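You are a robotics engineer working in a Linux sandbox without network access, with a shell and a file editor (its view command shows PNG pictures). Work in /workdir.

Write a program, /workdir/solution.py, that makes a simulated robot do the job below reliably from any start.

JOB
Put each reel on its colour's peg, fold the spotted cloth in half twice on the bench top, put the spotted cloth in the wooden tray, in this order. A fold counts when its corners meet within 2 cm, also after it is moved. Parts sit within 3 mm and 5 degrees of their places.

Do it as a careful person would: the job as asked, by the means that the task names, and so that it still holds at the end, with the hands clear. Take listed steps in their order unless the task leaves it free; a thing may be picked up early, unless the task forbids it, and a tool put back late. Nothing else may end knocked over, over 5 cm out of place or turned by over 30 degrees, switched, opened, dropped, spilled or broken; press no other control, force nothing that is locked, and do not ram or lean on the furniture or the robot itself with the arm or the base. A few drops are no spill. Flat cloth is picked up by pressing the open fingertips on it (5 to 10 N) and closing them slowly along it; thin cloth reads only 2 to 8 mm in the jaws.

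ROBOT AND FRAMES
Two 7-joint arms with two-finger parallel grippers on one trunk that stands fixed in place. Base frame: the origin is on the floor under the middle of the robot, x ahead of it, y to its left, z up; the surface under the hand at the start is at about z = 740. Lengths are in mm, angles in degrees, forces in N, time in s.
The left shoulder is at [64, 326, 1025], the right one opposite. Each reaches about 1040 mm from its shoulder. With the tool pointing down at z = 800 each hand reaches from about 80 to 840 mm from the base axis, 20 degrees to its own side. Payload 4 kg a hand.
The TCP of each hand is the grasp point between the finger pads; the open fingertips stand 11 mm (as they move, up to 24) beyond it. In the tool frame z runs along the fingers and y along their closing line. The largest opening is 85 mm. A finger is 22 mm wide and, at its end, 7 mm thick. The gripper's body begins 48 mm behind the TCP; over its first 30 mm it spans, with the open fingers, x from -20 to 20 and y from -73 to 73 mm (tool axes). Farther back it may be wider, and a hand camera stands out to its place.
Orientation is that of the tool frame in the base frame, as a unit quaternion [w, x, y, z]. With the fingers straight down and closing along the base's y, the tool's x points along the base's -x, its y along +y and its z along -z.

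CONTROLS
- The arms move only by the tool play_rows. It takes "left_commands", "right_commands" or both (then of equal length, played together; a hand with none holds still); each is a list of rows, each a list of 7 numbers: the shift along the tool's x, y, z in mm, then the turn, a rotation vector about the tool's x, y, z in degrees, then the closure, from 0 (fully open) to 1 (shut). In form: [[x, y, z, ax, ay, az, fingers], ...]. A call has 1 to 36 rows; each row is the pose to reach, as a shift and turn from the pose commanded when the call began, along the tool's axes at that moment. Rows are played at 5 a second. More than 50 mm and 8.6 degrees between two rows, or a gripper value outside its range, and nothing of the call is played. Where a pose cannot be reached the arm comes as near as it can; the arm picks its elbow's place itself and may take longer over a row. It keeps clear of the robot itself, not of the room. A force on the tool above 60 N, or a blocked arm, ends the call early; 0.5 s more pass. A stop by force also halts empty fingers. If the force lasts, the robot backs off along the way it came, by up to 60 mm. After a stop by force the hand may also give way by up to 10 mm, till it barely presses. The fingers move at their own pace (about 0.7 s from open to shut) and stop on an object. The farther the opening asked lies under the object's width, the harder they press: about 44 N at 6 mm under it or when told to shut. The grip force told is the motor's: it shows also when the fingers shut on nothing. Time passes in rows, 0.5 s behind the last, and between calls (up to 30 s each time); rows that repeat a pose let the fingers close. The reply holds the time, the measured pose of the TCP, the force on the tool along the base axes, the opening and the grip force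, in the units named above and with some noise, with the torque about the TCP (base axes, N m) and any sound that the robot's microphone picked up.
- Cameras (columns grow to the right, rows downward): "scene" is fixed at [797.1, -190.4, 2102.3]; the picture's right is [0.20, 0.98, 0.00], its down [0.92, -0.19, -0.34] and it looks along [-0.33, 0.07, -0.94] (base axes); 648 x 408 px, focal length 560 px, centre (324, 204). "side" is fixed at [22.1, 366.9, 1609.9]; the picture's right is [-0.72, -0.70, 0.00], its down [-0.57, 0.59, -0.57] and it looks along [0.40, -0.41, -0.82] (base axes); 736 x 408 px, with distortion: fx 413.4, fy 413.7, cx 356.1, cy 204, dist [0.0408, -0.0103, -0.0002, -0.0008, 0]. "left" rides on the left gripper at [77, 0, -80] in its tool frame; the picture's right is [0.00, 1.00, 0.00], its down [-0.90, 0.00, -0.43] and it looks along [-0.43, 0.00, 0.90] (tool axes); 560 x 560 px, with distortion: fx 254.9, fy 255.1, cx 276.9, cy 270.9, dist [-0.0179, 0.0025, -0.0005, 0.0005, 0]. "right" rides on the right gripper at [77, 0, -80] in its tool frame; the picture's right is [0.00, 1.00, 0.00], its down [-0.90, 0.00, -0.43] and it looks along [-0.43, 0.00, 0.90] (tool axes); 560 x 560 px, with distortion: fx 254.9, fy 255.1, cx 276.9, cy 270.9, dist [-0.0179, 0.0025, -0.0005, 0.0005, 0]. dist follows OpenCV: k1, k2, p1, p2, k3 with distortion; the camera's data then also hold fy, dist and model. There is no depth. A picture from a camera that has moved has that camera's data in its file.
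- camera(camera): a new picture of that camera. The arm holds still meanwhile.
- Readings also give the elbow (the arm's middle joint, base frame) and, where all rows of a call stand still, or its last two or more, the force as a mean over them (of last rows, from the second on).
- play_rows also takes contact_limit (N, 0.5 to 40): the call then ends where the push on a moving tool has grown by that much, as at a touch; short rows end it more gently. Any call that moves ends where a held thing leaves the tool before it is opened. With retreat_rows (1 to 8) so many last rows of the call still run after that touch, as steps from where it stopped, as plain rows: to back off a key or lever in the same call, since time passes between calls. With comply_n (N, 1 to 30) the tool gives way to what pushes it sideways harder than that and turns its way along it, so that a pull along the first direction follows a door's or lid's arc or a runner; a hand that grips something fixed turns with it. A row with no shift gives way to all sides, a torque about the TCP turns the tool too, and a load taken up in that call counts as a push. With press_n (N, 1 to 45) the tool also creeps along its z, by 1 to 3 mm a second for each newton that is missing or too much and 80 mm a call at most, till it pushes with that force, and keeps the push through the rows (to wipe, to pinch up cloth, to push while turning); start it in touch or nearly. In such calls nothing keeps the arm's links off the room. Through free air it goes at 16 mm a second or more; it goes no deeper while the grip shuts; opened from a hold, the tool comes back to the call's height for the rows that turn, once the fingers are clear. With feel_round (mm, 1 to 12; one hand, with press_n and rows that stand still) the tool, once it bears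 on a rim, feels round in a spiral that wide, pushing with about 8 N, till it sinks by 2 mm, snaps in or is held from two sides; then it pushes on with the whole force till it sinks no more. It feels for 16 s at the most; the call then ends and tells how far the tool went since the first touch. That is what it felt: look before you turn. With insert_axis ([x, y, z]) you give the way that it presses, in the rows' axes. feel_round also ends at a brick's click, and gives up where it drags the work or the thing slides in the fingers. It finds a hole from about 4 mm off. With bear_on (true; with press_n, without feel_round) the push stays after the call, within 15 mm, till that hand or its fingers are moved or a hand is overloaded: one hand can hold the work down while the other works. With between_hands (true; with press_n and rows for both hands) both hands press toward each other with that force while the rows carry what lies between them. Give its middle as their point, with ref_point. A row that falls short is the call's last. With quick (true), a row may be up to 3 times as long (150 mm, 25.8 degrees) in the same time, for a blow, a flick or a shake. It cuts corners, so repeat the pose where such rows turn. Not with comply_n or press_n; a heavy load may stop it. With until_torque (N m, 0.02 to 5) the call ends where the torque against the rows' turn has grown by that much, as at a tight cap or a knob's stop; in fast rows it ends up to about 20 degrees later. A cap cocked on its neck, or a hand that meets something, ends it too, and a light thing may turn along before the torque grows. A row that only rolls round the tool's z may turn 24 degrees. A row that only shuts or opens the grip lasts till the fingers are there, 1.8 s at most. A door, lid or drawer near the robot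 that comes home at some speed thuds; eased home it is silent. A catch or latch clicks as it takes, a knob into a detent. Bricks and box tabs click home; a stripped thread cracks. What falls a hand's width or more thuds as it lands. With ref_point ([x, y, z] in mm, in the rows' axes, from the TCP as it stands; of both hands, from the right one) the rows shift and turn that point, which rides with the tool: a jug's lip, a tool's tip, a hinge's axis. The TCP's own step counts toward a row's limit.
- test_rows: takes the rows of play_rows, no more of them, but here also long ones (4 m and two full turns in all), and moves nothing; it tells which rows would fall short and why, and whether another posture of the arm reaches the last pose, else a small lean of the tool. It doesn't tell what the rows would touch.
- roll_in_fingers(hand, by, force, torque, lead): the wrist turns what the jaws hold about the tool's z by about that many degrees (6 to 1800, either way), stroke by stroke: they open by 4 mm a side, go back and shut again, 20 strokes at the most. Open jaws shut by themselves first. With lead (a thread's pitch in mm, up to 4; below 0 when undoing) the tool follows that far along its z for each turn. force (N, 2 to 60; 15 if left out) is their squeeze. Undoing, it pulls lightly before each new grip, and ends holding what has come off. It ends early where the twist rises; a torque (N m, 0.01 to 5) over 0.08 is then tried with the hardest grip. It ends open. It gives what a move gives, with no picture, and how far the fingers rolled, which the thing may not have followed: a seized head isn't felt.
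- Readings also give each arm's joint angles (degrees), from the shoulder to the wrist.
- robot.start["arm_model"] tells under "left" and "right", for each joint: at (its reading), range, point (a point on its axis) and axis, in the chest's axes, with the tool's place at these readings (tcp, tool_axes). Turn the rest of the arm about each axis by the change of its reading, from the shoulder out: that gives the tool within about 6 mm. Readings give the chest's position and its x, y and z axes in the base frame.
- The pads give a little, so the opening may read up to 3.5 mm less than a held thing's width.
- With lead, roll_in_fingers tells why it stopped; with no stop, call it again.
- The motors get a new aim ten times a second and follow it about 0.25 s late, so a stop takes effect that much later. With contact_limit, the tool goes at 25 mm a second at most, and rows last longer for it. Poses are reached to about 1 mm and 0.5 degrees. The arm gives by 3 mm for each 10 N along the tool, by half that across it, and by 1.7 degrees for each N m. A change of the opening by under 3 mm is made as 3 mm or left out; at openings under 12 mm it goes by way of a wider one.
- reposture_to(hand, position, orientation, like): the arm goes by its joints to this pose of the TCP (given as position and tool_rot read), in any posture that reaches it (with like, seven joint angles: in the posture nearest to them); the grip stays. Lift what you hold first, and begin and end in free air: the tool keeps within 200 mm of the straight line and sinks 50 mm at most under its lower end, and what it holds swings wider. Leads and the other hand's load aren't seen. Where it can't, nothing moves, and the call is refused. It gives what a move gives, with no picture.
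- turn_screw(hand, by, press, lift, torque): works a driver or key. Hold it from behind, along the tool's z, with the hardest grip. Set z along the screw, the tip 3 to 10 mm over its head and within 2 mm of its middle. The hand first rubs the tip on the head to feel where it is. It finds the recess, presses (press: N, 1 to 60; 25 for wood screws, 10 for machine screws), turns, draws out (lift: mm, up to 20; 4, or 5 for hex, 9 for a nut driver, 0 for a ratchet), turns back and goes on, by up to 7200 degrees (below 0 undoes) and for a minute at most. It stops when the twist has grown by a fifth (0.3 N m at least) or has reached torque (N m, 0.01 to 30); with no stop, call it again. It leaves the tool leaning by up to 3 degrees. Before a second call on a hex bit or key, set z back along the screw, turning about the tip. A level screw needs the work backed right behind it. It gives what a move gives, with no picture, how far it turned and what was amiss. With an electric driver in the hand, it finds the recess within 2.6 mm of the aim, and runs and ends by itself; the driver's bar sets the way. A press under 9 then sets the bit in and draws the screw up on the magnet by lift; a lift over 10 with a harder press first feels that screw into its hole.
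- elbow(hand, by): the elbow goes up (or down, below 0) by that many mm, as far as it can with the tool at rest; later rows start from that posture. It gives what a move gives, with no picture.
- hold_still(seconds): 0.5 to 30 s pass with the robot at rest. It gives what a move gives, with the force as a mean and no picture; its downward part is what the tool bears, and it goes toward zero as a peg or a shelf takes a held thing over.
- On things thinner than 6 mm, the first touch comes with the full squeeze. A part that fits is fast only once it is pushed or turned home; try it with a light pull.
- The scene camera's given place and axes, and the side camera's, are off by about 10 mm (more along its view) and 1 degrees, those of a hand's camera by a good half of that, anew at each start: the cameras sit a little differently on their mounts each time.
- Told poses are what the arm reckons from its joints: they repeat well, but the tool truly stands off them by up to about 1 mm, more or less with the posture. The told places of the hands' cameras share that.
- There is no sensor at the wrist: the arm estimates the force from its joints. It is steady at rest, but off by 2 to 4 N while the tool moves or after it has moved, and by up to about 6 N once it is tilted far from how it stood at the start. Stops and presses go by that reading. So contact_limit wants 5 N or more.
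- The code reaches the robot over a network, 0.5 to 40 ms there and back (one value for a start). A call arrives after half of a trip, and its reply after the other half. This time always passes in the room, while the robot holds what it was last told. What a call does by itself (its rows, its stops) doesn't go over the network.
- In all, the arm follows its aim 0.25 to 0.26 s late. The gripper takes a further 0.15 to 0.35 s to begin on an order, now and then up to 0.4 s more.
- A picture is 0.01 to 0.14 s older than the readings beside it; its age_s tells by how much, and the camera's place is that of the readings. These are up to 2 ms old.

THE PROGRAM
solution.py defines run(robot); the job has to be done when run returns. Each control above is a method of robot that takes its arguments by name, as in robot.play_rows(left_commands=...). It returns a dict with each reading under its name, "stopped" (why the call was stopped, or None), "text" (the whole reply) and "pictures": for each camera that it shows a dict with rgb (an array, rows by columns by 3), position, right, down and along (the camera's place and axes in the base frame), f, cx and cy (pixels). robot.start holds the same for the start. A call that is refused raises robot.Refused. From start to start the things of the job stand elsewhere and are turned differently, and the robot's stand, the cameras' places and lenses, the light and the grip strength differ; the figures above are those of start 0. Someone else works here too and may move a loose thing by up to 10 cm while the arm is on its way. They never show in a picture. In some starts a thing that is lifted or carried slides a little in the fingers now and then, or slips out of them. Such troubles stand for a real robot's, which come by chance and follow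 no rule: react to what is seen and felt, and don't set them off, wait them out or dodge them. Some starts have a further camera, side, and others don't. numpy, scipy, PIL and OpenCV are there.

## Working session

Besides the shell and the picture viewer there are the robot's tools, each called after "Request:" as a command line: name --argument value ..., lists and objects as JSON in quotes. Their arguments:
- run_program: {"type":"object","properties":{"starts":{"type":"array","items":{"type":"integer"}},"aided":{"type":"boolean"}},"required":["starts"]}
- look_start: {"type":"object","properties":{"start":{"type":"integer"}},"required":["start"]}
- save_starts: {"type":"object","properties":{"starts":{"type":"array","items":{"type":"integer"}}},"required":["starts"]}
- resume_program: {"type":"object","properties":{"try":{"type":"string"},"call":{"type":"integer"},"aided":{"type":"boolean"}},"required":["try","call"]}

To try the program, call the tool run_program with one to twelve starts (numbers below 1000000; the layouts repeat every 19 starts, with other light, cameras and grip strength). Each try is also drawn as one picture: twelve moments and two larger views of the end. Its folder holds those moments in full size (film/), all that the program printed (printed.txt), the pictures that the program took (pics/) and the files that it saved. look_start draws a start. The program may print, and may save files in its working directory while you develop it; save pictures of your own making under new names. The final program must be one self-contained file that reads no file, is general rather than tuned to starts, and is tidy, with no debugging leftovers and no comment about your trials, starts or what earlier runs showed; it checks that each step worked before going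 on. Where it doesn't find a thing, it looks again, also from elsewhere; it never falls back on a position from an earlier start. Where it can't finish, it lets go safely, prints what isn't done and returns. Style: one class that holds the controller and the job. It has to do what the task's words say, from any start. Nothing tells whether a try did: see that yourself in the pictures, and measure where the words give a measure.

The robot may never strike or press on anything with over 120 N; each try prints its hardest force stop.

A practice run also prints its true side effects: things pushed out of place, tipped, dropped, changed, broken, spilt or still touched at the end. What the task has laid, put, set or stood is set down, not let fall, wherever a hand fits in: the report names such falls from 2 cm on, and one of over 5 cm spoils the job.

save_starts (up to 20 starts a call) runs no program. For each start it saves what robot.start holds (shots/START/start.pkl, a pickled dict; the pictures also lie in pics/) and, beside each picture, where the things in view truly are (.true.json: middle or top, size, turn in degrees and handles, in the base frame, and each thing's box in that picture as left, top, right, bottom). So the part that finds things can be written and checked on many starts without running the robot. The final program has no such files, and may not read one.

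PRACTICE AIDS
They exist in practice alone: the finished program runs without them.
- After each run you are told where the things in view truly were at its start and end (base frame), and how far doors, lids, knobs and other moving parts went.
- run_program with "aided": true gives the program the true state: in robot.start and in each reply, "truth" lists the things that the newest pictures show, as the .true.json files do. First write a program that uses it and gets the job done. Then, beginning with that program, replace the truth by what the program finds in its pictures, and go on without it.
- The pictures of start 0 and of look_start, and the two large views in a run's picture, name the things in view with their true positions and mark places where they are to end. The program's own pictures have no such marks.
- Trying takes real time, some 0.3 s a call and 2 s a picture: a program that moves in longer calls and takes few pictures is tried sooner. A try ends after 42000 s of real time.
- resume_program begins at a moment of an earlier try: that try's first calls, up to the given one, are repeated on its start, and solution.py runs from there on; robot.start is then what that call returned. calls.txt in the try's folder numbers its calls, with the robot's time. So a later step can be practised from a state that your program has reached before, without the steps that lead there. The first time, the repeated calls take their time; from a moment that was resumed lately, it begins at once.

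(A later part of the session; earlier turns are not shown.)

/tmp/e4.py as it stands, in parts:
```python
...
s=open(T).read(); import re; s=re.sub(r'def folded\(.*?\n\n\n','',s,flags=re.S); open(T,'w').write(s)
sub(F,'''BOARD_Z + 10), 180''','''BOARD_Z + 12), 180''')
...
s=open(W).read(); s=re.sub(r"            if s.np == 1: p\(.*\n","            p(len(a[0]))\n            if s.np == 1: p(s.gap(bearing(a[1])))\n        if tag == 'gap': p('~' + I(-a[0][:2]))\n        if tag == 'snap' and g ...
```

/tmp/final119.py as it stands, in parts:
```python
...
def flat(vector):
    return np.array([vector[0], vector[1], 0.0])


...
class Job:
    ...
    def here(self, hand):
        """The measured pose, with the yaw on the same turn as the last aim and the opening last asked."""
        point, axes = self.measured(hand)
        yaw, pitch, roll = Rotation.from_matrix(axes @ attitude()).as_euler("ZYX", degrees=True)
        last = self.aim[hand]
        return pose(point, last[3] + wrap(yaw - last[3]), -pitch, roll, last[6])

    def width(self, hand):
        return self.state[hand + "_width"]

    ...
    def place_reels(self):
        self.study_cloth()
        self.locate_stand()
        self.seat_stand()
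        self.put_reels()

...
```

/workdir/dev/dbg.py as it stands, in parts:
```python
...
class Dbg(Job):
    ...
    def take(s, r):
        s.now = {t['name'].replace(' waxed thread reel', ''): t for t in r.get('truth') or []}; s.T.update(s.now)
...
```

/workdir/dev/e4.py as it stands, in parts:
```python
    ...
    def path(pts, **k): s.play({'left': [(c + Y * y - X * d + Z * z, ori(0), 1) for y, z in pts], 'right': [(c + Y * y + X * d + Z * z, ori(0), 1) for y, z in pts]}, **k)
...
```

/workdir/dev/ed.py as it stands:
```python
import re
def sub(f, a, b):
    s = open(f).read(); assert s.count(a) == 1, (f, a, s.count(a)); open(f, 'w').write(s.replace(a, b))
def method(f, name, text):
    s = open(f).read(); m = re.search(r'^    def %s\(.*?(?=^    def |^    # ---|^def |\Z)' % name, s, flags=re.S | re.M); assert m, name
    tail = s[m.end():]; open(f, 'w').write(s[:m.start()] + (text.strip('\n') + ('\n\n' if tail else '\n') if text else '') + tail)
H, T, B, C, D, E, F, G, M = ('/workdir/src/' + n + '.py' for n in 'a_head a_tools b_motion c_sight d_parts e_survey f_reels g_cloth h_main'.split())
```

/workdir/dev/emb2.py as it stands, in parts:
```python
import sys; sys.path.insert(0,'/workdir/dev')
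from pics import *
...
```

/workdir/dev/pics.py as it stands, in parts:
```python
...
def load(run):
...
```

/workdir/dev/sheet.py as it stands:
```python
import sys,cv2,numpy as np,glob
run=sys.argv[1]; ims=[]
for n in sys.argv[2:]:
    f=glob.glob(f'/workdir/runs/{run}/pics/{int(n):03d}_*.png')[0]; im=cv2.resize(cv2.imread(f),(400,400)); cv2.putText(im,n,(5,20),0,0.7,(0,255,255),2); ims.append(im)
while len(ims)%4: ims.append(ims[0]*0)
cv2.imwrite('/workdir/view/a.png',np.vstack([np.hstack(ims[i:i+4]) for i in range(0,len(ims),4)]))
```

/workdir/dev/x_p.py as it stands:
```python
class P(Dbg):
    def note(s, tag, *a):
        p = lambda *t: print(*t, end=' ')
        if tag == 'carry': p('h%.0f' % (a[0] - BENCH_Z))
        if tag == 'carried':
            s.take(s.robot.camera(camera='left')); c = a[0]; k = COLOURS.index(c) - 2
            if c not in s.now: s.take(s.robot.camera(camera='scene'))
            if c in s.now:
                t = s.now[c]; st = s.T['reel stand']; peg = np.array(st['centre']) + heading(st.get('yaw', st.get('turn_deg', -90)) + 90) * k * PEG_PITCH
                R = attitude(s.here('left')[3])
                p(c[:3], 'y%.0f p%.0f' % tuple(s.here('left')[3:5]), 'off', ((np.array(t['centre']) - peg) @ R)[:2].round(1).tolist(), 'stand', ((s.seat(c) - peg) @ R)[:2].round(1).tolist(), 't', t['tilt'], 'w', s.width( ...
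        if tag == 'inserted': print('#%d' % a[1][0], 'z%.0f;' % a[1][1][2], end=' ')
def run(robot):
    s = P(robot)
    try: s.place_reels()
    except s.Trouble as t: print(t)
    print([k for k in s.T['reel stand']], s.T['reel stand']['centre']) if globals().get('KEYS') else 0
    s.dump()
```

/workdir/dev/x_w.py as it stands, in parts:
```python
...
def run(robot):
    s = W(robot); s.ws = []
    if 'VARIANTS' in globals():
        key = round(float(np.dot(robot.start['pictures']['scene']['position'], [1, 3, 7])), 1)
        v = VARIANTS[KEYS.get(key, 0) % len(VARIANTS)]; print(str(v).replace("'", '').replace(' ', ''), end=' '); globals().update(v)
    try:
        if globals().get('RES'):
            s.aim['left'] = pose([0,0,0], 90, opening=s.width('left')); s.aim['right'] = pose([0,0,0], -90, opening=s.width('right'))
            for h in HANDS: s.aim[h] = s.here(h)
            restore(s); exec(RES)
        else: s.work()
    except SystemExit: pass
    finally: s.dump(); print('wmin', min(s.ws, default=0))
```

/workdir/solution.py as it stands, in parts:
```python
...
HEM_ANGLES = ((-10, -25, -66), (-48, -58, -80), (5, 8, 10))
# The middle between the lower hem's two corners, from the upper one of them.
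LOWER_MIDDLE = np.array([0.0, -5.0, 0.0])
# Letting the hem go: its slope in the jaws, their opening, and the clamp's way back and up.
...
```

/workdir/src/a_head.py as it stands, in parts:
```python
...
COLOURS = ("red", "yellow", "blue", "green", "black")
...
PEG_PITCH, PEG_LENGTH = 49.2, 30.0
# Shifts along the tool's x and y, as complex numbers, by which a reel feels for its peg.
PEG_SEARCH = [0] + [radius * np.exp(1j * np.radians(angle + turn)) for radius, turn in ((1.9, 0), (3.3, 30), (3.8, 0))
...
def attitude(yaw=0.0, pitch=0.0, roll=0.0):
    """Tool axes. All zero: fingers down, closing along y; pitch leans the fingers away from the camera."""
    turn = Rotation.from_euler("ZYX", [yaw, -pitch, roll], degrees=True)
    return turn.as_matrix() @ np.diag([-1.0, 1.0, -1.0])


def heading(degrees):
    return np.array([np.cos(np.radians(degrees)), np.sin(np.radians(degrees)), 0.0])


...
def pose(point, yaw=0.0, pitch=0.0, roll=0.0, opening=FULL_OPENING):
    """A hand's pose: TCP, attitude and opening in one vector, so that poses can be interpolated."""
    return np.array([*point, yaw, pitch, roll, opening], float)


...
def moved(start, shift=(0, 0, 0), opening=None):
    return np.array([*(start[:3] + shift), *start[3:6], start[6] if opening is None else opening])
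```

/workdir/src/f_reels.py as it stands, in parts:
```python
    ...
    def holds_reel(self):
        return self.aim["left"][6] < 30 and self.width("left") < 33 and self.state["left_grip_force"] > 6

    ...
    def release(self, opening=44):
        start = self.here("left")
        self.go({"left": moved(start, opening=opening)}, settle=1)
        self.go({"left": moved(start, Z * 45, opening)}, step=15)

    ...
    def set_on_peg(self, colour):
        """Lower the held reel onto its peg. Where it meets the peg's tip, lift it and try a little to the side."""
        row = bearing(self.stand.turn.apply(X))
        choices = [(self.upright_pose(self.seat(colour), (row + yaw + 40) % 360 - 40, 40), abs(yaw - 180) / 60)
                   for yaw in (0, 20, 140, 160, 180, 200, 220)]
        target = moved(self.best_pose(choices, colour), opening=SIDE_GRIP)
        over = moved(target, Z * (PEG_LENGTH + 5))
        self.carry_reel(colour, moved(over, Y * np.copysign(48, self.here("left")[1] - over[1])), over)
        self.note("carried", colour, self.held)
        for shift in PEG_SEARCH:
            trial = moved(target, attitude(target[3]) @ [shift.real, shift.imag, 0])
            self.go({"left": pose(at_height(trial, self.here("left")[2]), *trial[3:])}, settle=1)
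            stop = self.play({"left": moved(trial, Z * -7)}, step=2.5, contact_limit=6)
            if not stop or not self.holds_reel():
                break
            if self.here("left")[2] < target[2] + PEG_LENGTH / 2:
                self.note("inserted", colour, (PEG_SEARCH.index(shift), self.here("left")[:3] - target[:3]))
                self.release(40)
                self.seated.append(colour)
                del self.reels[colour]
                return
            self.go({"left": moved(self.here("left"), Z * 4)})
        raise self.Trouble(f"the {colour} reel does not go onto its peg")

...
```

```bash
cd /workdir; cat > /tmp/e.py <<'E'
import sys; sys.path.insert(0,'/workdir/dev')
from ed import *
sub(F,'over = moved(target, Z * (PEG_LENGTH + 5))','over = moved(target, Z * (PEG_LENGTH + 20))')
sub(F,'''            if not stop or not self.holds_reel():
                break
''','''            self.note("felt", colour, target, stop)
            if not stop or not self.holds_reel():
                break
''')
sub('/workdir/dev/x_p.py',"        if tag == 'inserted'","""        if tag == 'felt' and globals().get('FELT'):
            s.take(s.robot.camera(camera='left')); c = a[0]; k = COLOURS.index(c) - 2; t = s.T[c]; st = s.T['reel stand']; peg = np.array(st['centre']) + heading(st['yaw'] + 90) * k * PEG_PITCH
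            print('\\n', (s.here('left') - a[1])[:3], 'true', np.array(t['centre']) - peg - 12 * Z, t['tilt'], s.state['left_force'], st['centre'][:2], end=' ')
        if tag == 'inserted'""")
sub('/workdir/dev/x_p.py',"    try: s.place_reels()\n","""    try:
        if globals().get('RES'):
            s.aim['left'] = pose([0,0,0], 180, opening=s.width('left')); s.aim['left'] = s.here('left'); exec(RES)
        else: s.place_reels()
""")
E
python3 /tmp/e.py; python3 - <<'E'
import pickle
L=pickle.load(open('/workdir/runs/123_start153/log.pkl','rb'))
print({h:m.round(3).tolist() for h,m in L['mount'].items()})
for i,(n,st,stop,t) in enumerate(L['trace']):
    if n in('put_reel','set_on_peg','carry_reel','stand_up') and 100<t<185: print(n[:5],round(t),st['left'][0][:3].round(1),(stop or '')[:0],end='; ')
E
```

```text
{'left': [6.237, -2.321, 6.413, -0.04, -0.195, 0.076], 'right': [-4.702, -0.832, 8.979, 0.031, -0.664, -0.093]}
stand 116 [467.9 224.6 785. ] ; put_r 119 [468.4 225.  769.4] ; set_o 136 [583.2   8.7 834.2] ; set_o 137 [584.1   9.3 833.9] ; put_r 138 [583.9   9.7 827.2] ; set_o 139 [584.6  10.2 831.4] ; set_o 140 [585.    9.4 831.1] ; put_r 141 [585.1   9.4 828.1] ; set_o 142 [585.1   9.4 832. ] ; set_o 143 [582.4  10.  832.1] ; put_r 144 [581.9  10.1 829.2] ; set_o 145 [581.9   9.9 833.5] ; set_o 146 [584.2   7.9 833. ] ; put_r 148 [584.8   8.6 827.8] ; set_o 148 [584.4   8.3 831.5] ; set_o 149 [582.7  11.4 832.1] ; put_r 151 [582.6  11.4 828.9] ; set_o 151 [583.   10.7 833.6] ; set_o 152 [584.6  12.2 833.1] ; put_r 154 [584.8  11.7 828.8] ; set_o 154 [584.8  11.9 833.1] ; set_o 155 [583.3   8.1 833.1] ; put_r 157 [582.7   7.5 829. ] ; set_o 158 [582.5   7.6 832.6] ; set_o 158 [586.    8.1 832.9] ; put_r 160 [586.6   8.3 828.8] ; set_o 161 [586.5   8.5 832.8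] ; set_o 162 [581.   11.  832.9] ; put_r 163 [580.4  11.7 829. ] ; set_o 164 [580.2  11.9 833.5] ; set_o 165 [584.1   5.8 832.9] ; put_r 166 [584.    5.9 828.8] ; set_o 167 [584.4   6.1 832.8] ; set_o 168 [583.7  13.6 832.3] ; put_r 169 [583.   13.  828.9] ; set_o 170 [582.9  13.1 833.3] ; set_o 171 [587.1  11.5 832.9] ; put_r 173 [587.   11.4 828.3] ; set_o 173 [587.1  11.5 832.6] ; set_o 174 [580.9   7.7 832.8] ; put_r 176 [581.    7.4 829. ] ; set_o 176 [580.9   7.5 833.4] ; set_o 177 [588.1   9.8 833.4] ; put_r 179 [587.7   9.8 827.8] ; set_o 180 [588.2   9.7 832. ] ; set_o 180 [579.3  10.2 832.7] ; put_r 182 [579.5   9.8 829.2] ; set_o 183 [579.4   9.9 833.6] ; set_o 184 [585.    6.9 833. ] ; 
```

```bash
cd /workdir; cat > /tmp/e.py <<'E'
import sys,re; sys.path.insert(0,'/workdir/dev')
from ed import *
s=open(H).read(); s,n=re.subn(r'PEG_SEARCH = .*?\n.*?\n','PEG_SEARCH = [0.68 * np.sqrt(k) * np.exp(2.4j * k) for k in range(32)]\n',s,1); assert n; open(H,'w').write(s)
sub(H,'# Shifts along the tool\'s x and y, as complex numbers, by which a reel feels for its peg.','# A spiral of level shifts, as complex numbers, by which a reel feels for its peg.')
sub(F,'trial = moved(target, attitude(target[3]) @ [shift.real, shift.imag, 0])','trial = moved(target, (shift.real, shift.imag, 0))')
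sub(F,'''                self.release(40)
''','''                self.stand = self.stand._replace(place=self.stand.place + 0.7 * flat(self.here("left") - target))
                self.release(40)
''')
E
python3 /tmp/e.py; grep -n "def set_on_peg" -A30 src/f_reels.py; ls runs/119_start164/pics | grep png | tail -26 | tr '\n' ' '
```

```text
193:    def set_on_peg(self, colour):
194-        """Lower the held reel onto its peg. Where it meets the peg's tip, lift it and try a little to the side."""
195-        row = bearing(self.stand.turn.apply(X))
196-        choices = [(self.upright_pose(self.seat(colour), (row + yaw + 40) % 360 - 40, 40), abs(yaw - 180) / 60)
197-                   for yaw in (0, 20, 140, 160, 180, 200, 220)]
198-        target = moved(self.best_pose(choices, colour), opening=SIDE_GRIP)
199-        over = moved(target, Z * (PEG_LENGTH + 20))
200-        self.carry_reel(colour, moved(over, Y * np.copysign(48, self.here("left")[1] - over[1])), over)
201-        self.note("carried", colour, self.held)
202-        for shift in PEG_SEARCH:
203-            trial = moved(target, (shift.real, shift.imag, 0))
204-            self.go({"left": pose(at_height(trial, self.here("left")[2]), *trial[3:])}, settle=1)
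205-            stop = self.play({"left": moved(trial, Z * -7)}, step=2.5, contact_limit=6)
206-            self.note("felt", colour, target, stop)
207-            if not stop or not self.holds_reel():
208-                break
209-            if self.here("left")[2] < target[2] + PEG_LENGTH / 2:
210-                self.note("inserted", colour, (PEG_SEARCH.index(shift), self.here("left")[:3] - target[:3]))
211-                self.stand = self.stand._replace(place=self.stand.place + 0.7 * flat(self.here("left") - target))
212-                self.release(40)
213-                self.seated.append(colour)
214-                del self.reels[colour]
215-                return
216-            self.go({"left": moved(self.here("left"), Z * 4)})
217-        raise self.Trouble(f"the {colour} reel does not go onto its peg")
218-
219-    def put_reel(self, colour):
220-        try:
221-            self.pick(colour)
222-            if abs(self.reels[colour].turn.apply(Z)[2]) > 0.99:
223-                self.set_on_peg(colour)
234_left.png 244_right.png 247_right.png 249_left.png 250_right.png 273_right.png 276_right.png 286_right.png 299_right.png 302_right.png 308_right.png 316_right.png 319_right.png 322_right.png 325_right.png 342_right.png 345_right.png 348_right.png 351_right.png 357_left.png 366_right.png 369_right.png 393_right.png 396_right.png 399_right.png 402_right.png /tmp/e.py:3: DeprecationWarning: 'count' is passed as positional argument
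  s=open(H).read(); s,n=re.subn(r'PEG_SEARCH = .*?\n.*?\n','PEG_SEARCH = [0.68 * np.sqrt(k) * np.exp(2.4j * k) for k in range(32)]\n',s,1); assert n; open(H,'w').write(s)
```

```bash
cd /workdir; python3 dev/sheet.py 119_start164 273 276 286 299 302 308 316 345 348 351 399 402
```

```text
(no output)
```

View /workdir/view/a.png

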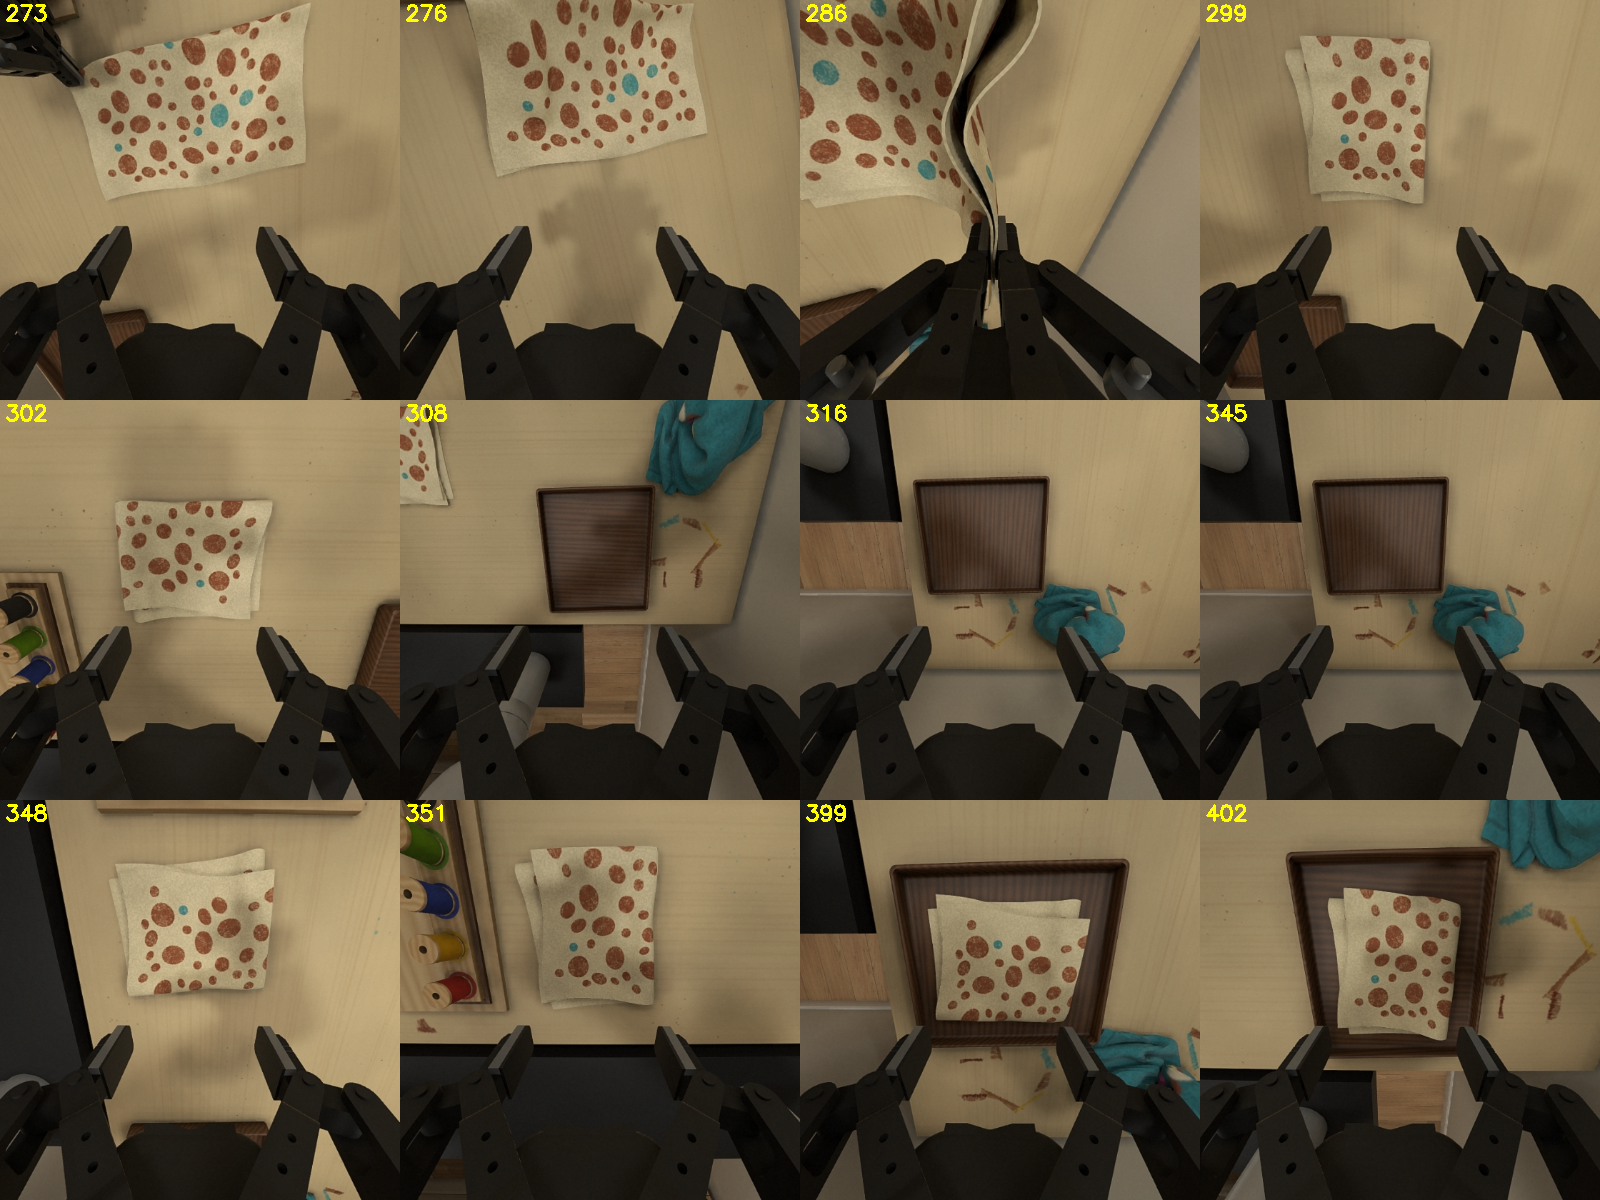

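```bash
cd /workdir; python3 - <<'E'
import sys; sys.path.insert(0,'/workdir/dev')
from ed import *
sub(H,'''# The middle between the lower hem's two corners, from the upper one of them.
LOWER_MIDDLE = np.array([0.0, -5.0, 0.0])''','''# Where the clamped corner is laid, from the upper one of the lower hem's corners, so that all four lie closest.
CORNER_GOAL = np.array([2.5, -8.5, 0.0])''')
sub(G,'LOWER_MIDDLE','CORNER_GOAL')
E
python3 final.py; cp solution.py /tmp/final124.py
```

```text
unused set()
undefined {'goals'}
self? set() lines 1508
```

Request:
run_program --starts '[154,155,156,158,160,163,168,172,178,183,185,188]'

```text
start 154: the program ran to its end; ended at 422 s after 306 calls; force stops 0; side effects: none; picture: runs/124_start154/film.png
truly, at the start (base frame, mm): red waxed thread reel middle [485.0, 145.0, 769.0], turned -90.0 degrees; yellow waxed thread reel middle [603.0, 145.0, 769.0], turned -90.0 degrees; blue waxed thread reel middle [363.0, 168.0, 769.0], turned 84.0 degrees; green waxed thread reel middle [375.0, 111.0, 769.0], turned -101.0 degrees; black waxed thread reel middle [437.0, 156.0, 769.0], turned -53.0 degrees; spotted cloth middle [536.0, -180.0, 741.0], its own corners [[422.0, 33.0, 756.0], [350.0, -319.0, 741.0], [641.0, -385.0, 741.0], [714.0, -32.0, 742.0]], 100% lying open; bench top top [685.0, -255.0, 740.0], turned -90.0 degrees; sewing tray top [494.0, -509.0, 745.0], turned -94.0 degrees; wooden tray middle [494.0, -509.0, 752.0], turned -94.0 degrees; reel board middle [485.0, 100.0, 747.0], turned -90.0 degrees; reel stand middle [485.0, 60.0, 771.0], turned -90.0 degrees
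truly, at the end (base frame, mm): red waxed thread reel middle [388.0, 60.0, 783.0], turned -90.0 degrees; yellow waxed thread reel middle [437.0, 61.0, 783.0], turned -90.0 degrees; blue waxed thread reel middle [486.0, 61.0, 783.0], turned 83.0 degrees; green waxed thread reel middle [534.0, 61.0, 783.0], turned -31.0 degrees; black waxed thread reel middle [584.0, 61.0, 783.0], turned -53.0 degrees; spotted cloth middle [489.0, -519.0, 750.0], its own corners [[412.0, -430.0, 749.0], [413.0, -444.0, 753.0], [414.0, -438.0, 746.0], [418.0, -438.0, 748.0]], 27% lying open; bench top top [685.0, -255.0, 740.0], turned -90.0 degrees; sewing tray top [494.0, -509.0, 745.0], turned -94.0 degrees; wooden tray middle [494.0, -509.0, 752.0], turned -94.0 degrees; reel stand middle [486.0, 61.0, 771.0], turned -90.0 degrees; reel board middle [485.0, 100.0, 747.0], turned -90.0 degrees; teal t-shirt middle [679.0, -746.0, 772.0], its own corners (two of the hem, then the upper outer ends) [[592.0, -753.0, 742.0], [664.0, -741.0, 741.0], [724.0, -844.0, 741.0], [620.0, -670.0, 741.0]], the middle of its top edge [766.0, -769.0, 742.0], 21% lying open
Done.

start 155: the program ran to its end; ended at 529 s after 359 calls; force stops 0; side effects: none; picture: runs/124_start155/film.png
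truly, at the start (base frame, mm): red waxed thread reel middle [385.0, 145.0, 769.0], turned -90.0 degrees; yellow waxed thread reel middle [543.0, 56.0, 760.0], turned -76.0 degrees; blue waxed thread reel middle [217.0, 138.0, 754.0], turned -93.0 degrees; green waxed thread reel middle [313.0, 200.0, 760.0], turned -44.0 degrees; black waxed thread reel middle [444.0, 145.0, 769.0], turned -90.0 degrees; spotted cloth middle [462.0, -204.0, 741.0], its own corners [[321.0, -5.0, 741.0], [295.0, -366.0, 741.0], [594.0, -396.0, 741.0], [620.0, -35.0, 742.0]], 100% lying open; bench top top [585.0, -255.0, 740.0], turned -90.0 degrees; sewing tray top [383.0, -514.0, 745.0], turned -85.0 degrees; reel stand middle [385.0, 60.0, 771.0], turned -90.0 degrees; reel board middle [385.0, 100.0, 747.0], turned -90.0 degrees; wooden tray middle [383.0, -514.0, 752.0], turned -85.0 degrees
truly, at the end (base frame, mm): red waxed thread reel middle [288.0, 61.0, 783.0], turned -90.0 degrees; yellow waxed thread reel middle [336.0, 61.0, 783.0], turned -76.0 degrees; blue waxed thread reel middle [385.0, 60.0, 783.0], turned 14.0 degrees; green waxed thread reel middle [434.0, 60.0, 783.0], turned -44.0 degrees; black waxed thread reel middle [484.0, 61.0, 783.0], turned -90.0 degrees; spotted cloth middle [379.0, -518.0, 750.0], its own corners [[292.0, -438.0, 749.0], [297.0, -449.0, 752.0], [295.0, -444.0, 746.0], [301.0, -444.0, 748.0]], 27% lying open; bench top top [585.0, -255.0, 740.0], turned -90.0 degrees; sewing tray top [383.0, -514.0, 745.0], turned -85.0 degrees; wooden tray middle [383.0, -514.0, 752.0], turned -85.0 degrees; reel stand middle [385.0, 60.0, 771.0], turned -90.0 degrees; reel board middle [385.0, 100.0, 747.0], turned -90.0 degrees; teal t-shirt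 middle [579.0, -746.0, 772.0], its own corners (two of the hem, then the upper outer ends) [[491.0, -754.0, 742.0], [564.0, -741.0, 741.0], [624.0, -844.0, 741.0], [520.0, -670.0, 741.0]], the middle of its top edge [666.0, -769.0, 742.0], 21% lying open
Done.

start 156: the program ran to its end; ended at 590 s after 455 calls; force stops 0; side effects: reel black is still touched; picture: runs/124_start156/film.png
truly, at the start (base frame, mm): red waxed thread reel middle [382.0, 173.0, 769.0], turned 170.0 degrees; yellow waxed thread reel middle [562.0, 138.0, 754.0], turned 92.0 degrees; blue waxed thread reel middle [313.0, 222.0, 754.0], turned 1.0 degrees; green waxed thread reel middle [332.0, 139.0, 769.0], turned 77.0 degrees; black waxed thread reel middle [225.0, 161.0, 760.0], turned 166.0 degrees; spotted cloth middle [420.0, -163.0, 741.0], its own corners [[348.0, 64.0, 750.0], [211.0, -265.0, 741.0], [486.0, -387.0, 741.0], [620.0, -51.0, 742.0]], 100% lying open; bench top top [585.0, -255.0, 740.0], turned -90.0 degrees; sewing tray top [352.0, -515.0, 745.0], turned -89.0 degrees; reel board middle [385.0, 100.0, 747.0], turned -90.0 degrees; reel stand middle [385.0, 57.0, 775.0], turned -89.0 degrees; wooden tray middle [352.0, -515.0, 752.0], turned -89.0 degrees
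truly, at the end (base frame, mm): red waxed thread reel middle [286.0, 62.0, 783.0], turned 170.0 degrees; yellow waxed thread reel middle [335.0, 63.0, 783.0], turned -14.0 degrees; blue waxed thread reel middle [385.0, 63.0, 783.0], turned 87.0 degrees; green waxed thread reel middle [433.0, 64.0, 783.0], turned 78.0 degrees; black waxed thread reel middle [176.0, 5.0, 752.0], turned -23.0 degrees; spotted cloth middle [433.0, -205.0, 741.0], its own corners [[358.0, 23.0, 754.0], [228.0, -307.0, 741.0], [497.0, -413.0, 752.0], [630.0, -92.0, 742.0]], 100% lying open; bench top top [585.0, -255.0, 740.0], turned -90.0 degrees; sewing tray top [352.0, -515.0, 745.0], turned -89.0 degrees; reel stand middle [385.0, 63.0, 771.0], turned -89.0 degrees; reel board middle [385.0, 103.0, 747.0], turned -89.0 degrees; wooden tray middle [352.0, -515.0, 752.0], turned -89.0 degrees; teal t-shirt middle [579.0, -746.0, 772.0], its own corners (two of the hem, then the upper outer ends) [[492.0, -753.0, 742.0], [564.0, -741.0, 741.0], [624.0, -844.0, 741.0], [520.0, -670.0, 741.0]], the middle of its top edge [666.0, -769.0, 742.0], 21% lying open
Trying again: the yellow reel slipped out of the fingers.
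Trying again: the black reel slipped out of the fingers.
Trying again: no room for the hand.
Trying again: no room for the hand.
Trying again: no room for the hand.
Trying again: no room for the hand.
Trying again: no room for the hand.
Trying again: no room for the hand.
Trying again: no room for the hand.
Trying again: no room for the hand.
Trying again: no room for the hand.
Trying again: no room for the hand.
Stopped: not all reels are on their pegs. Not done: the reels on their pegs, the cloth folded twice, the cloth in the tray.

start 158: the program ran to its end; ended at 461 s after 327 calls; force stops 0; side effects: none; picture: runs/124_start158/film.png
truly, at the start (base frame, mm): red waxed thread reel middle [439.0, 184.0, 769.0], turned -25.0 degrees; yellow waxed thread reel middle [553.0, 145.0, 769.0], turned -90.0 degrees; blue waxed thread reel middle [304.0, 109.0, 769.0], turned 94.0 degrees; green waxed thread reel middle [272.0, 217.0, 754.0], turned 14.0 degrees; black waxed thread reel middle [412.0, 125.0, 769.0], turned 111.0 degrees; spotted cloth middle [511.0, -200.0, 741.0], its own corners [[408.0, 19.0, 752.0], [318.0, -330.0, 741.0], [607.0, -412.0, 741.0], [696.0, -61.0, 742.0]], 100% lying open; bench top top [635.0, -255.0, 740.0], turned -90.0 degrees; sewing tray top [445.0, -515.0, 745.0], turned -90.0 degrees; reel stand middle [435.0, 60.0, 771.0], turned -90.0 degrees; reel board middle [435.0, 100.0, 747.0], turned -90.0 degrees; wooden tray middle [445.0, -515.0, 752.0], turned -90.0 degrees
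truly, at the end (base frame, mm): red waxed thread reel middle [337.0, 60.0, 783.0], turned -25.0 degrees; yellow waxed thread reel middle [386.0, 60.0, 783.0], turned -90.0 degrees; blue waxed thread reel middle [435.0, 60.0, 783.0], turned 124.0 degrees; green waxed thread reel middle [484.0, 60.0, 783.0], turned -6.0 degrees; black waxed thread reel middle [533.0, 60.0, 783.0], turned 141.0 degrees; spotted cloth middle [440.0, -510.0, 750.0], its own corners [[356.0, -431.0, 750.0], [360.0, -448.0, 752.0], [352.0, -435.0, 746.0], [359.0, -431.0, 748.0]], 27% lying open; bench top top [635.0, -255.0, 740.0], turned -90.0 degrees; sewing tray top [445.0, -515.0, 745.0], turned -90.0 degrees; wooden tray middle [445.0, -515.0, 752.0], turned -90.0 degrees; reel stand middle [435.0, 60.0, 771.0], turned -90.0 degrees; reel board middle [435.0, 100.0, 747.0], turned -90.0 degrees; teal t-shirt middle [629.0, -746.0, 772.0], its own corners (two of the hem, then the upper outer ends) [[542.0, -753.0, 742.0], [614.0, -741.0, 741.0], [674.0, -844.0, 741.0], [570.0, -670.0, 741.0]], the middle of its top edge [716.0, -769.0, 742.0], 21% lying open
Done.

start 160: the program ran to its end; ended at 513 s after 351 calls; force stops 0; side effects: none; picture: runs/124_start160/film.png
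truly, at the start (base frame, mm): red waxed thread reel middle [442.0, 280.0, 769.0], turned 138.0 degrees; yellow waxed thread reel middle [602.0, 228.0, 754.0], turned -92.0 degrees; blue waxed thread reel middle [254.0, 270.0, 754.0], turned 96.0 degrees; green waxed thread reel middle [343.0, 266.0, 769.0], turned -67.0 degrees; black waxed thread reel middle [520.0, 238.0, 769.0], turned -38.0 degrees; spotted cloth middle [524.0, -117.0, 741.0], its own corners [[456.0, 114.0, 748.0], [314.0, -216.0, 742.0], [590.0, -321.0, 772.0], [728.0, -9.0, 742.0]], 100% lying open; bench top top [635.0, -155.0, 740.0], turned -90.0 degrees; sewing tray top [437.0, -403.0, 745.0], turned -102.0 degrees; reel board middle [435.0, 200.0, 747.0], turned -90.0 degrees; reel stand middle [435.0, 160.0, 771.0], turned -90.0 degrees; wooden tray middle [437.0, -403.0, 752.0], turned -102.0 degrees
truly, at the end (base frame, mm): red waxed thread reel middle [336.0, 160.0, 783.0], turned 137.0 degrees; yellow waxed thread reel middle [385.0, 160.0, 783.0], turned -75.0 degrees; blue waxed thread reel middle [434.0, 161.0, 783.0], turned -175.0 degrees; green waxed thread reel middle [483.0, 160.0, 783.0], turned -67.0 degrees; black waxed thread reel middle [533.0, 160.0, 783.0], turned -30.0 degrees; spotted cloth middle [428.0, -414.0, 749.0], its own corners [[367.0, -313.0, 749.0], [367.0, -327.0, 752.0], [366.0, -320.0, 746.0], [371.0, -320.0, 748.0]], 28% lying open; bench top top [635.0, -155.0, 740.0], turned -90.0 degrees; sewing tray top [437.0, -403.0, 745.0], turned -102.0 degrees; wooden tray middle [437.0, -403.0, 752.0], turned -102.0 degrees; reel stand middle [435.0, 160.0, 771.0], turned -90.0 degrees; reel board middle [435.0, 200.0, 747.0], turned -90.0 degrees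; teal t-shirt middle [629.0, -646.0, 772.0], its own corners (two of the hem, then the upper outer ends) [[542.0, -653.0, 742.0], [614.0, -641.0, 741.0], [674.0, -744.0, 741.0], [570.0, -570.0, 741.0]], the middle of its top edge [716.0, -669.0, 742.0], 21% lying open
Done.

start 163: the program ran to its end; ended at 493 s after 338 calls; force stops 0; side effects: none; picture: runs/124_start163/film.png
truly, at the start (base frame, mm): red waxed thread reel middle [594.0, 208.0, 760.0], turned -68.0 degrees; yellow waxed thread reel middle [595.0, 116.0, 760.0], turned -104.0 degrees; blue waxed thread reel middle [256.0, 176.0, 754.0], turned -81.0 degrees; green waxed thread reel middle [276.0, 131.0, 760.0], turned -98.0 degrees; black waxed thread reel middle [451.0, 188.0, 769.0], turned -44.0 degrees; spotted cloth middle [455.0, -145.0, 741.0], its own corners [[301.0, 44.0, 741.0], [300.0, -319.0, 741.0], [600.0, -327.0, 741.0], [601.0, 35.0, 742.0]], 100% lying open; bench top top [635.0, -205.0, 740.0], turned -90.0 degrees; sewing tray top [405.0, -511.0, 745.0], turned -89.0 degrees; reel board middle [435.0, 150.0, 747.0], turned -90.0 degrees; reel stand middle [435.0, 110.0, 771.0], turned -90.0 degrees
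truly, at the end (base frame, mm): red waxed thread reel middle [336.0, 111.0, 783.0], turned -70.0 degrees; yellow waxed thread reel middle [385.0, 110.0, 783.0], turned -105.0 degrees; blue waxed thread reel middle [434.0, 110.0, 783.0], turned -95.0 degrees; green waxed thread reel middle [484.0, 110.0, 783.0], turned -58.0 degrees; black waxed thread reel middle [533.0, 111.0, 783.0], turned -45.0 degrees; spotted cloth middle [403.0, -517.0, 749.0], its own corners [[319.0, -435.0, 749.0], [321.0, -447.0, 752.0], [322.0, -440.0, 746.0], [327.0, -440.0, 748.0]], 27% lying open; bench top top [635.0, -205.0, 740.0], turned -90.0 degrees; sewing tray top [405.0, -511.0, 745.0], turned -89.0 degrees; wooden tray middle [405.0, -511.0, 752.0], turned -89.0 degrees; reel stand middle [434.0, 110.0, 771.0], turned -90.0 degrees; reel board middle [435.0, 150.0, 747.0], turned -90.0 degrees; teal t-shirt middle [629.0, -696.0, 772.0], its own corners (two of the hem, then the upper outer ends) [[542.0, -703.0, 742.0], [614.0, -691.0, 741.0], [674.0, -794.0, 741.0], [570.0, -620.0, 741.0]], the middle of its top edge [716.0, -719.0, 742.0], 21% lying open
Done.

start 168: the program ran to its end; ended at 656 s after 457 calls; force stops 0; side effects: none; picture: runs/124_start168/film.png
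truly, at the start (base frame, mm): red waxed thread reel middle [348.0, 177.0, 769.0], turned -172.0 degrees; yellow waxed thread reel middle [552.0, 195.0, 769.0], turned -90.0 degrees; blue waxed thread reel middle [261.0, 112.0, 754.0], turned -81.0 degrees; green waxed thread reel middle [359.0, 271.0, 754.0], turned -21.0 degrees; black waxed thread reel middle [427.0, 198.0, 769.0], turned 152.0 degrees; spotted cloth middle [478.0, -113.0, 741.0], its own corners [[398.0, 112.0, 750.0], [274.0, -221.0, 741.0], [552.0, -334.0, 741.0], [675.0, 7.0, 742.0]], 100% lying open; bench top top [635.0, -205.0, 740.0], turned -90.0 degrees; sewing tray top [408.0, -497.0, 745.0], turned -89.0 degrees; reel stand middle [435.0, 105.0, 775.0], turned -90.0 degrees; reel board middle [435.0, 150.0, 747.0], turned -90.0 degrees; wooden tray middle [408.0, -497.0, 752.0], turned -89.0 degrees
truly, at the end (base frame, mm): red waxed thread reel middle [338.0, 112.0, 783.0], turned -163.0 degrees; yellow waxed thread reel middle [387.0, 113.0, 783.0], turned -89.0 degrees; blue waxed thread reel middle [437.0, 113.0, 783.0], turned -164.0 degrees; green waxed thread reel middle [485.0, 114.0, 783.0], turned 46.0 degrees; black waxed thread reel middle [534.0, 115.0, 783.0], turned 154.0 degrees; spotted cloth middle [403.0, -501.0, 749.0], its own corners [[320.0, -421.0, 749.0], [323.0, -434.0, 752.0], [319.0, -423.0, 746.0], [325.0, -423.0, 748.0]], 27% lying open; bench top top [635.0, -205.0, 740.0], turned -90.0 degrees; sewing tray top [408.0, -497.0, 745.0], turned -89.0 degrees; wooden tray middle [408.0, -497.0, 752.0], turned -89.0 degrees; reel stand middle [436.0, 113.0, 771.0], turned -89.0 degrees; reel board middle [435.0, 153.0, 747.0], turned -89.0 degrees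; teal t-shirt middle [629.0, -696.0, 772.0], its own corners (two of the hem, then the upper outer ends) [[542.0, -703.0, 742.0], [614.0, -691.0, 741.0], [674.0, -794.0, 741.0], [570.0, -620.0, 741.0]], the middle of its top edge [716.0, -719.0, 742.0], 21% lying open
Trying again: a move ended early (out of reach).
Done.

start 172: the program ran to its end; ended at 616 s after 458 calls; force stops 0; side effects: none; picture: runs/124_start172/film.png
truly, at the start (base frame, mm): red waxed thread reel middle [313.0, 4.0, 754.0], turned -89.0 degrees; yellow waxed thread reel middle [478.0, 118.0, 769.0], turned -160.0 degrees; blue waxed thread reel middle [329.0, 127.0, 760.0], turned -171.0 degrees; green waxed thread reel middle [424.0, 154.0, 764.0], turned 129.0 degrees; black waxed thread reel middle [534.0, 74.0, 769.0], turned -113.0 degrees; spotted cloth middle [568.0, -244.0, 741.0], its own corners [[479.0, -20.0, 757.0], [367.0, -361.0, 741.0], [650.0, -462.0, 741.0], [761.0, -118.0, 742.0]], 100% lying open; bench top top [685.0, -305.0, 740.0], turned -90.0 degrees; sewing tray top [490.0, -573.0, 745.0], turned -90.0 degrees; reel board middle [485.0, 50.0, 747.0], turned -90.0 degrees; reel stand middle [485.0, 10.0, 771.0], turned -90.0 degrees; wooden tray middle [490.0, -573.0, 752.0], turned -90.0 degrees
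truly, at the end (base frame, mm): red waxed thread reel middle [386.0, 10.0, 783.0], turned -15.0 degrees; yellow waxed thread reel middle [436.0, 10.0, 783.0], turned -160.0 degrees; blue waxed thread reel middle [485.0, 10.0, 783.0], turned -162.0 degrees; green waxed thread reel middle [534.0, 10.0, 783.0], turned -165.0 degrees; black waxed thread reel middle [583.0, 10.0, 783.0], turned -74.0 degrees; spotted cloth middle [490.0, -577.0, 749.0], its own corners [[410.0, -490.0, 749.0], [413.0, -502.0, 752.0], [413.0, -497.0, 746.0], [417.0, -497.0, 748.0]], 27% lying open; bench top top [685.0, -305.0, 740.0], turned -90.0 degrees; sewing tray top [490.0, -573.0, 745.0], turned -90.0 degrees; wooden tray middle [490.0, -573.0, 752.0], turned -90.0 degrees; reel stand middle [485.0, 10.0, 771.0], turned -90.0 degrees; reel board middle [485.0, 50.0, 747.0], turned -90.0 degrees; teal t-shirt middle [679.0, -796.0, 772.0], its own corners (two of the hem, then the upper outer ends) [[591.0, -804.0, 742.0], [664.0, -791.0, 741.0], [724.0, -894.0, 741.0], [620.0, -720.0, 741.0]], the middle of its top edge [766.0, -819.0, 742.0], 21% lying open
Trying again: the green reel does not go onto its peg.
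Done.

start 178: the program ran to its end; ended at 450 s after 327 calls; force stops 0; side effects: none; picture: runs/124_start178/film.png
truly, at the start (base frame, mm): red waxed thread reel middle [440.0, 265.0, 754.0], turned -6.0 degrees; yellow waxed thread reel middle [528.0, 189.0, 769.0], turned -165.0 degrees; blue waxed thread reel middle [279.0, 239.0, 760.0], turned 156.0 degrees; green waxed thread reel middle [381.0, 263.0, 754.0], turned 176.0 degrees; black waxed thread reel middle [426.0, 162.0, 769.0], turned 82.0 degrees; spotted cloth middle [489.0, -204.0, 744.0], its own corners [[398.0, 21.0, 741.0], [292.0, -326.0, 742.0], [571.0, -411.0, 746.0], [681.0, -77.0, 742.0]], 100% lying open; bench top top [635.0, -205.0, 740.0], turned -90.0 degrees; sewing tray top [470.0, -455.0, 745.0], turned -87.0 degrees; reel board middle [435.0, 150.0, 747.0], turned -90.0 degrees; reel stand middle [435.0, 110.0, 771.0], turned -90.0 degrees; wooden tray middle [470.0, -455.0, 752.0], turned -87.0 degrees
truly, at the end (base frame, mm): red waxed thread reel middle [467.0, 325.0, 755.0], turned -180.0 degrees; yellow waxed thread reel middle [509.0, 190.0, 769.0], turned -166.0 degrees; blue waxed thread reel middle [98.0, 187.0, 60.0], turned -82.0 degrees; green waxed thread reel middle [332.0, 224.0, 769.0], turned -152.0 degrees; black waxed thread reel middle [383.0, 192.0, 769.0], turned 77.0 degrees; spotted cloth middle [489.0, -204.0, 744.0], its own corners [[398.0, 21.0, 741.0], [292.0, -326.0, 742.0], [571.0, -411.0, 746.0], [681.0, -77.0, 742.0]], 100% lying open; bench top top [635.0, -205.0, 740.0], turned -90.0 degrees; sewing tray top [470.0, -455.0, 745.0], turned -87.0 degrees; reel board middle [435.0, 150.0, 747.0], turned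 -90.0 degrees; reel stand middle [435.0, 110.0, 771.0], turned -90.0 degrees; wooden tray middle [470.0, -455.0, 752.0], turned -87.0 degrees; teal t-shirt middle [629.0, -696.0, 772.0], its own corners (two of the hem, then the upper outer ends) [[541.0, -704.0, 742.0], [614.0, -691.0, 741.0], [674.0, -794.0, 741.0], [570.0, -620.0, 741.0]], the middle of its top edge [716.0, -719.0, 742.0], 21% lying open
Trying again: the black reel was missed.
Trying again: the yellow reel was missed.
Trying again: the blue reel was missed.
Trying again: the green reel was missed.
Trying again: the red reel was missed.
Trying again: the black reel was missed.
Trying again: the red reel was missed.
Trying again: the yellow reel was missed.
Trying again: the green reel was missed.
Trying again: the blue reel was missed.
Trying again: the yellow reel was missed.
Trying again: the black reel was missed.
Trying again: the green reel was missed.
Trying again: the yellow reel was missed.
Stopped: not all reels are on their pegs. Not done: the reels on their pegs, the cloth folded twice, the cloth in the tray.

start 183: the program ran to its end; ended at 509 s after 342 calls; force stops 0; side effects: none; picture: runs/124_start183/film.png
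truly, at the start (base frame, mm): red waxed thread reel middle [264.0, 166.0, 769.0], turned 9.0 degrees; yellow waxed thread reel middle [512.0, 160.0, 769.0], turned -104.0 degrees; blue waxed thread reel middle [276.0, 222.0, 769.0], turned 127.0 degrees; green waxed thread reel middle [414.0, 178.0, 769.0], turned 33.0 degrees; black waxed thread reel middle [387.0, 274.0, 754.0], turned -4.0 degrees; spotted cloth middle [454.0, -183.0, 741.0], its own corners [[326.0, 25.0, 741.0], [277.0, -335.0, 741.0], [574.0, -383.0, 741.0], [622.0, -24.0, 742.0]], 100% lying open; bench top top [585.0, -205.0, 740.0], turned -90.0 degrees; sewing tray top [357.0, -503.0, 745.0], turned -88.0 degrees; reel stand middle [385.0, 110.0, 771.0], turned -90.0 degrees; reel board middle [385.0, 150.0, 747.0], turned -90.0 degrees; wooden tray middle [357.0, -503.0, 752.0], turned -88.0 degrees
truly, at the end (base frame, mm): red waxed thread reel middle [287.0, 110.0, 783.0], turned 70.0 degrees; yellow waxed thread reel middle [336.0, 109.0, 783.0], turned -144.0 degrees; blue waxed thread reel middle [385.0, 110.0, 783.0], turned 127.0 degrees; green waxed thread reel middle [433.0, 110.0, 783.0], turned 33.0 degrees; black waxed thread reel middle [482.0, 109.0, 783.0], turned -55.0 degrees; spotted cloth middle [351.0, -504.0, 750.0], its own corners [[265.0, -424.0, 749.0], [271.0, -434.0, 752.0], [266.0, -430.0, 746.0], [273.0, -428.0, 748.0]], 27% lying open; bench top top [585.0, -205.0, 740.0], turned -90.0 degrees; sewing tray top [357.0, -503.0, 745.0], turned -88.0 degrees; wooden tray middle [357.0, -503.0, 752.0], turned -88.0 degrees; reel stand middle [385.0, 110.0, 771.0], turned -90.0 degrees; reel board middle [385.0, 150.0, 747.0], turned -90.0 degrees; teal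 t-shirt middle [579.0, -696.0, 772.0], its own corners (two of the hem, then the upper outer ends) [[492.0, -703.0, 742.0], [564.0, -691.0, 741.0], [624.0, -794.0, 741.0], [520.0, -620.0, 741.0]], the middle of its top edge [666.0, -719.0, 742.0], 21% lying open
Done.

start 185: the program ran to its end; ended at 701 s after 507 calls; force stops 0; side effects: none; picture: runs/124_start185/film.png
truly, at the start (base frame, mm): red waxed thread reel middle [488.0, 164.0, 769.0], turned 33.0 degrees; yellow waxed thread reel middle [603.0, 145.0, 769.0], turned -90.0 degrees; blue waxed thread reel middle [302.0, 131.0, 755.0], turned -88.0 degrees; green waxed thread reel middle [426.0, 145.0, 769.0], turned -90.0 degrees; black waxed thread reel middle [544.0, 145.0, 769.0], turned -90.0 degrees; spotted cloth middle [497.0, -232.0, 742.0], its own corners [[409.0, -6.0, 741.0], [297.0, -350.0, 741.0], [575.0, -438.0, 752.0], [691.0, -107.0, 742.0]], 100% lying open; bench top top [685.0, -255.0, 740.0], turned -90.0 degrees; sewing tray top [494.0, -515.0, 745.0], turned -84.0 degrees; reel board middle [485.0, 100.0, 747.0], turned -90.0 degrees; reel stand middle [485.0, 60.0, 771.0], turned -90.0 degrees; wooden tray middle [494.0, -515.0, 752.0], turned -84.0 degrees
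truly, at the end (base frame, mm): red waxed thread reel middle [386.0, 60.0, 783.0], turned 33.0 degrees; yellow waxed thread reel middle [435.0, 59.0, 783.0], turned -90.0 degrees; blue waxed thread reel middle [485.0, 59.0, 783.0], turned -112.0 degrees; green waxed thread reel middle [533.0, 59.0, 783.0], turned -90.0 degrees; black waxed thread reel middle [582.0, 60.0, 783.0], turned -89.0 degrees; spotted cloth middle [495.0, -518.0, 749.0], its own corners [[405.0, -444.0, 749.0], [412.0, -452.0, 752.0], [401.0, -449.0, 746.0], [415.0, -446.0, 748.0]], 27% lying open; bench top top [685.0, -255.0, 740.0], turned -90.0 degrees; sewing tray top [494.0, -515.0, 745.0], turned -84.0 degrees; wooden tray middle [494.0, -515.0, 752.0], turned -84.0 degrees; reel stand middle [484.0, 60.0, 771.0], turned -90.0 degrees; reel board middle [484.0, 100.0, 747.0], turned -90.0 degrees; teal t-shirt middle [679.0, -746.0, 772.0], its own corners (two of the hem, then the upper outer ends) [[592.0, -753.0, 742.0], [664.0, -741.0, 741.0], [724.0, -844.0, 741.0], [620.0, -670.0, 741.0]], the middle of its top edge [766.0, -769.0, 742.0], 21% lying open
Trying again: the blue reel slipped out of the fingers.
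Trying again: the blue reel slipped out of the fingers.
Trying again: a move ended early (out of reach).
Trying again: a move ended early (out of reach).
Done.

start 188: the program ran to its end; ended at 613 s after 448 calls; force stops 0; side effects: none; picture: runs/124_start188/film.png
truly, at the start (base frame, mm): red waxed thread reel middle [691.0, 1.0, 760.0], turned 29.0 degrees; yellow waxed thread reel middle [698.0, 137.0, 754.0], turned 93.0 degrees; blue waxed thread reel middle [401.0, 176.0, 769.0], turned -104.0 degrees; green waxed thread reel middle [451.0, 117.0, 769.0], turned 136.0 degrees; black waxed thread reel middle [468.0, 211.0, 754.0], turned 176.0 degrees; spotted cloth middle [559.0, -215.0, 741.0], its own corners [[484.0, 15.0, 750.0], [351.0, -320.0, 741.0], [628.0, -437.0, 741.0], [759.0, -101.0, 742.0]], 100% lying open; bench top top [735.0, -255.0, 740.0], turned -90.0 degrees; sewing tray top [507.0, -560.0, 745.0], turned -88.0 degrees; reel stand middle [535.0, 60.0, 771.0], turned -90.0 degrees; reel board middle [535.0, 100.0, 747.0], turned -90.0 degrees; wooden tray middle [507.0, -560.0, 752.0], turned -88.0 degrees
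truly, at the end (base frame, mm): red waxed thread reel middle [437.0, 57.0, 783.0], turned 28.0 degrees; yellow waxed thread reel middle [486.0, 57.0, 783.0], turned 117.0 degrees; blue waxed thread reel middle [535.0, 56.0, 783.0], turned -105.0 degrees; green waxed thread reel middle [584.0, 56.0, 783.0], turned -157.0 degrees; black waxed thread reel middle [633.0, 56.0, 783.0], turned 98.0 degrees; spotted cloth middle [503.0, -561.0, 750.0], its own corners [[420.0, -477.0, 749.0], [425.0, -489.0, 752.0], [422.0, -483.0, 746.0], [427.0, -483.0, 748.0]], 28% lying open; bench top top [735.0, -255.0, 740.0], turned -90.0 degrees; sewing tray top [507.0, -560.0, 745.0], turned -88.0 degrees; wooden tray middle [507.0, -560.0, 752.0], turned -88.0 degrees; reel stand middle [535.0, 57.0, 771.0], turned -90.0 degrees; reel board middle [535.0, 97.0, 747.0], turned -90.0 degrees; teal t-shirt middle [729.0, -746.0, 772.0], its own corners (two of the hem, then the upper outer ends) [[641.0, -754.0, 742.0], [714.0, -741.0, 741.0], [774.0, -844.0, 741.0], [670.0, -670.0, 741.0]], the middle of its top edge [816.0, -769.0, 742.0], 21% lying open
Trying again: no room for the hand.
Trying again: no room for the hand.
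Done.
```

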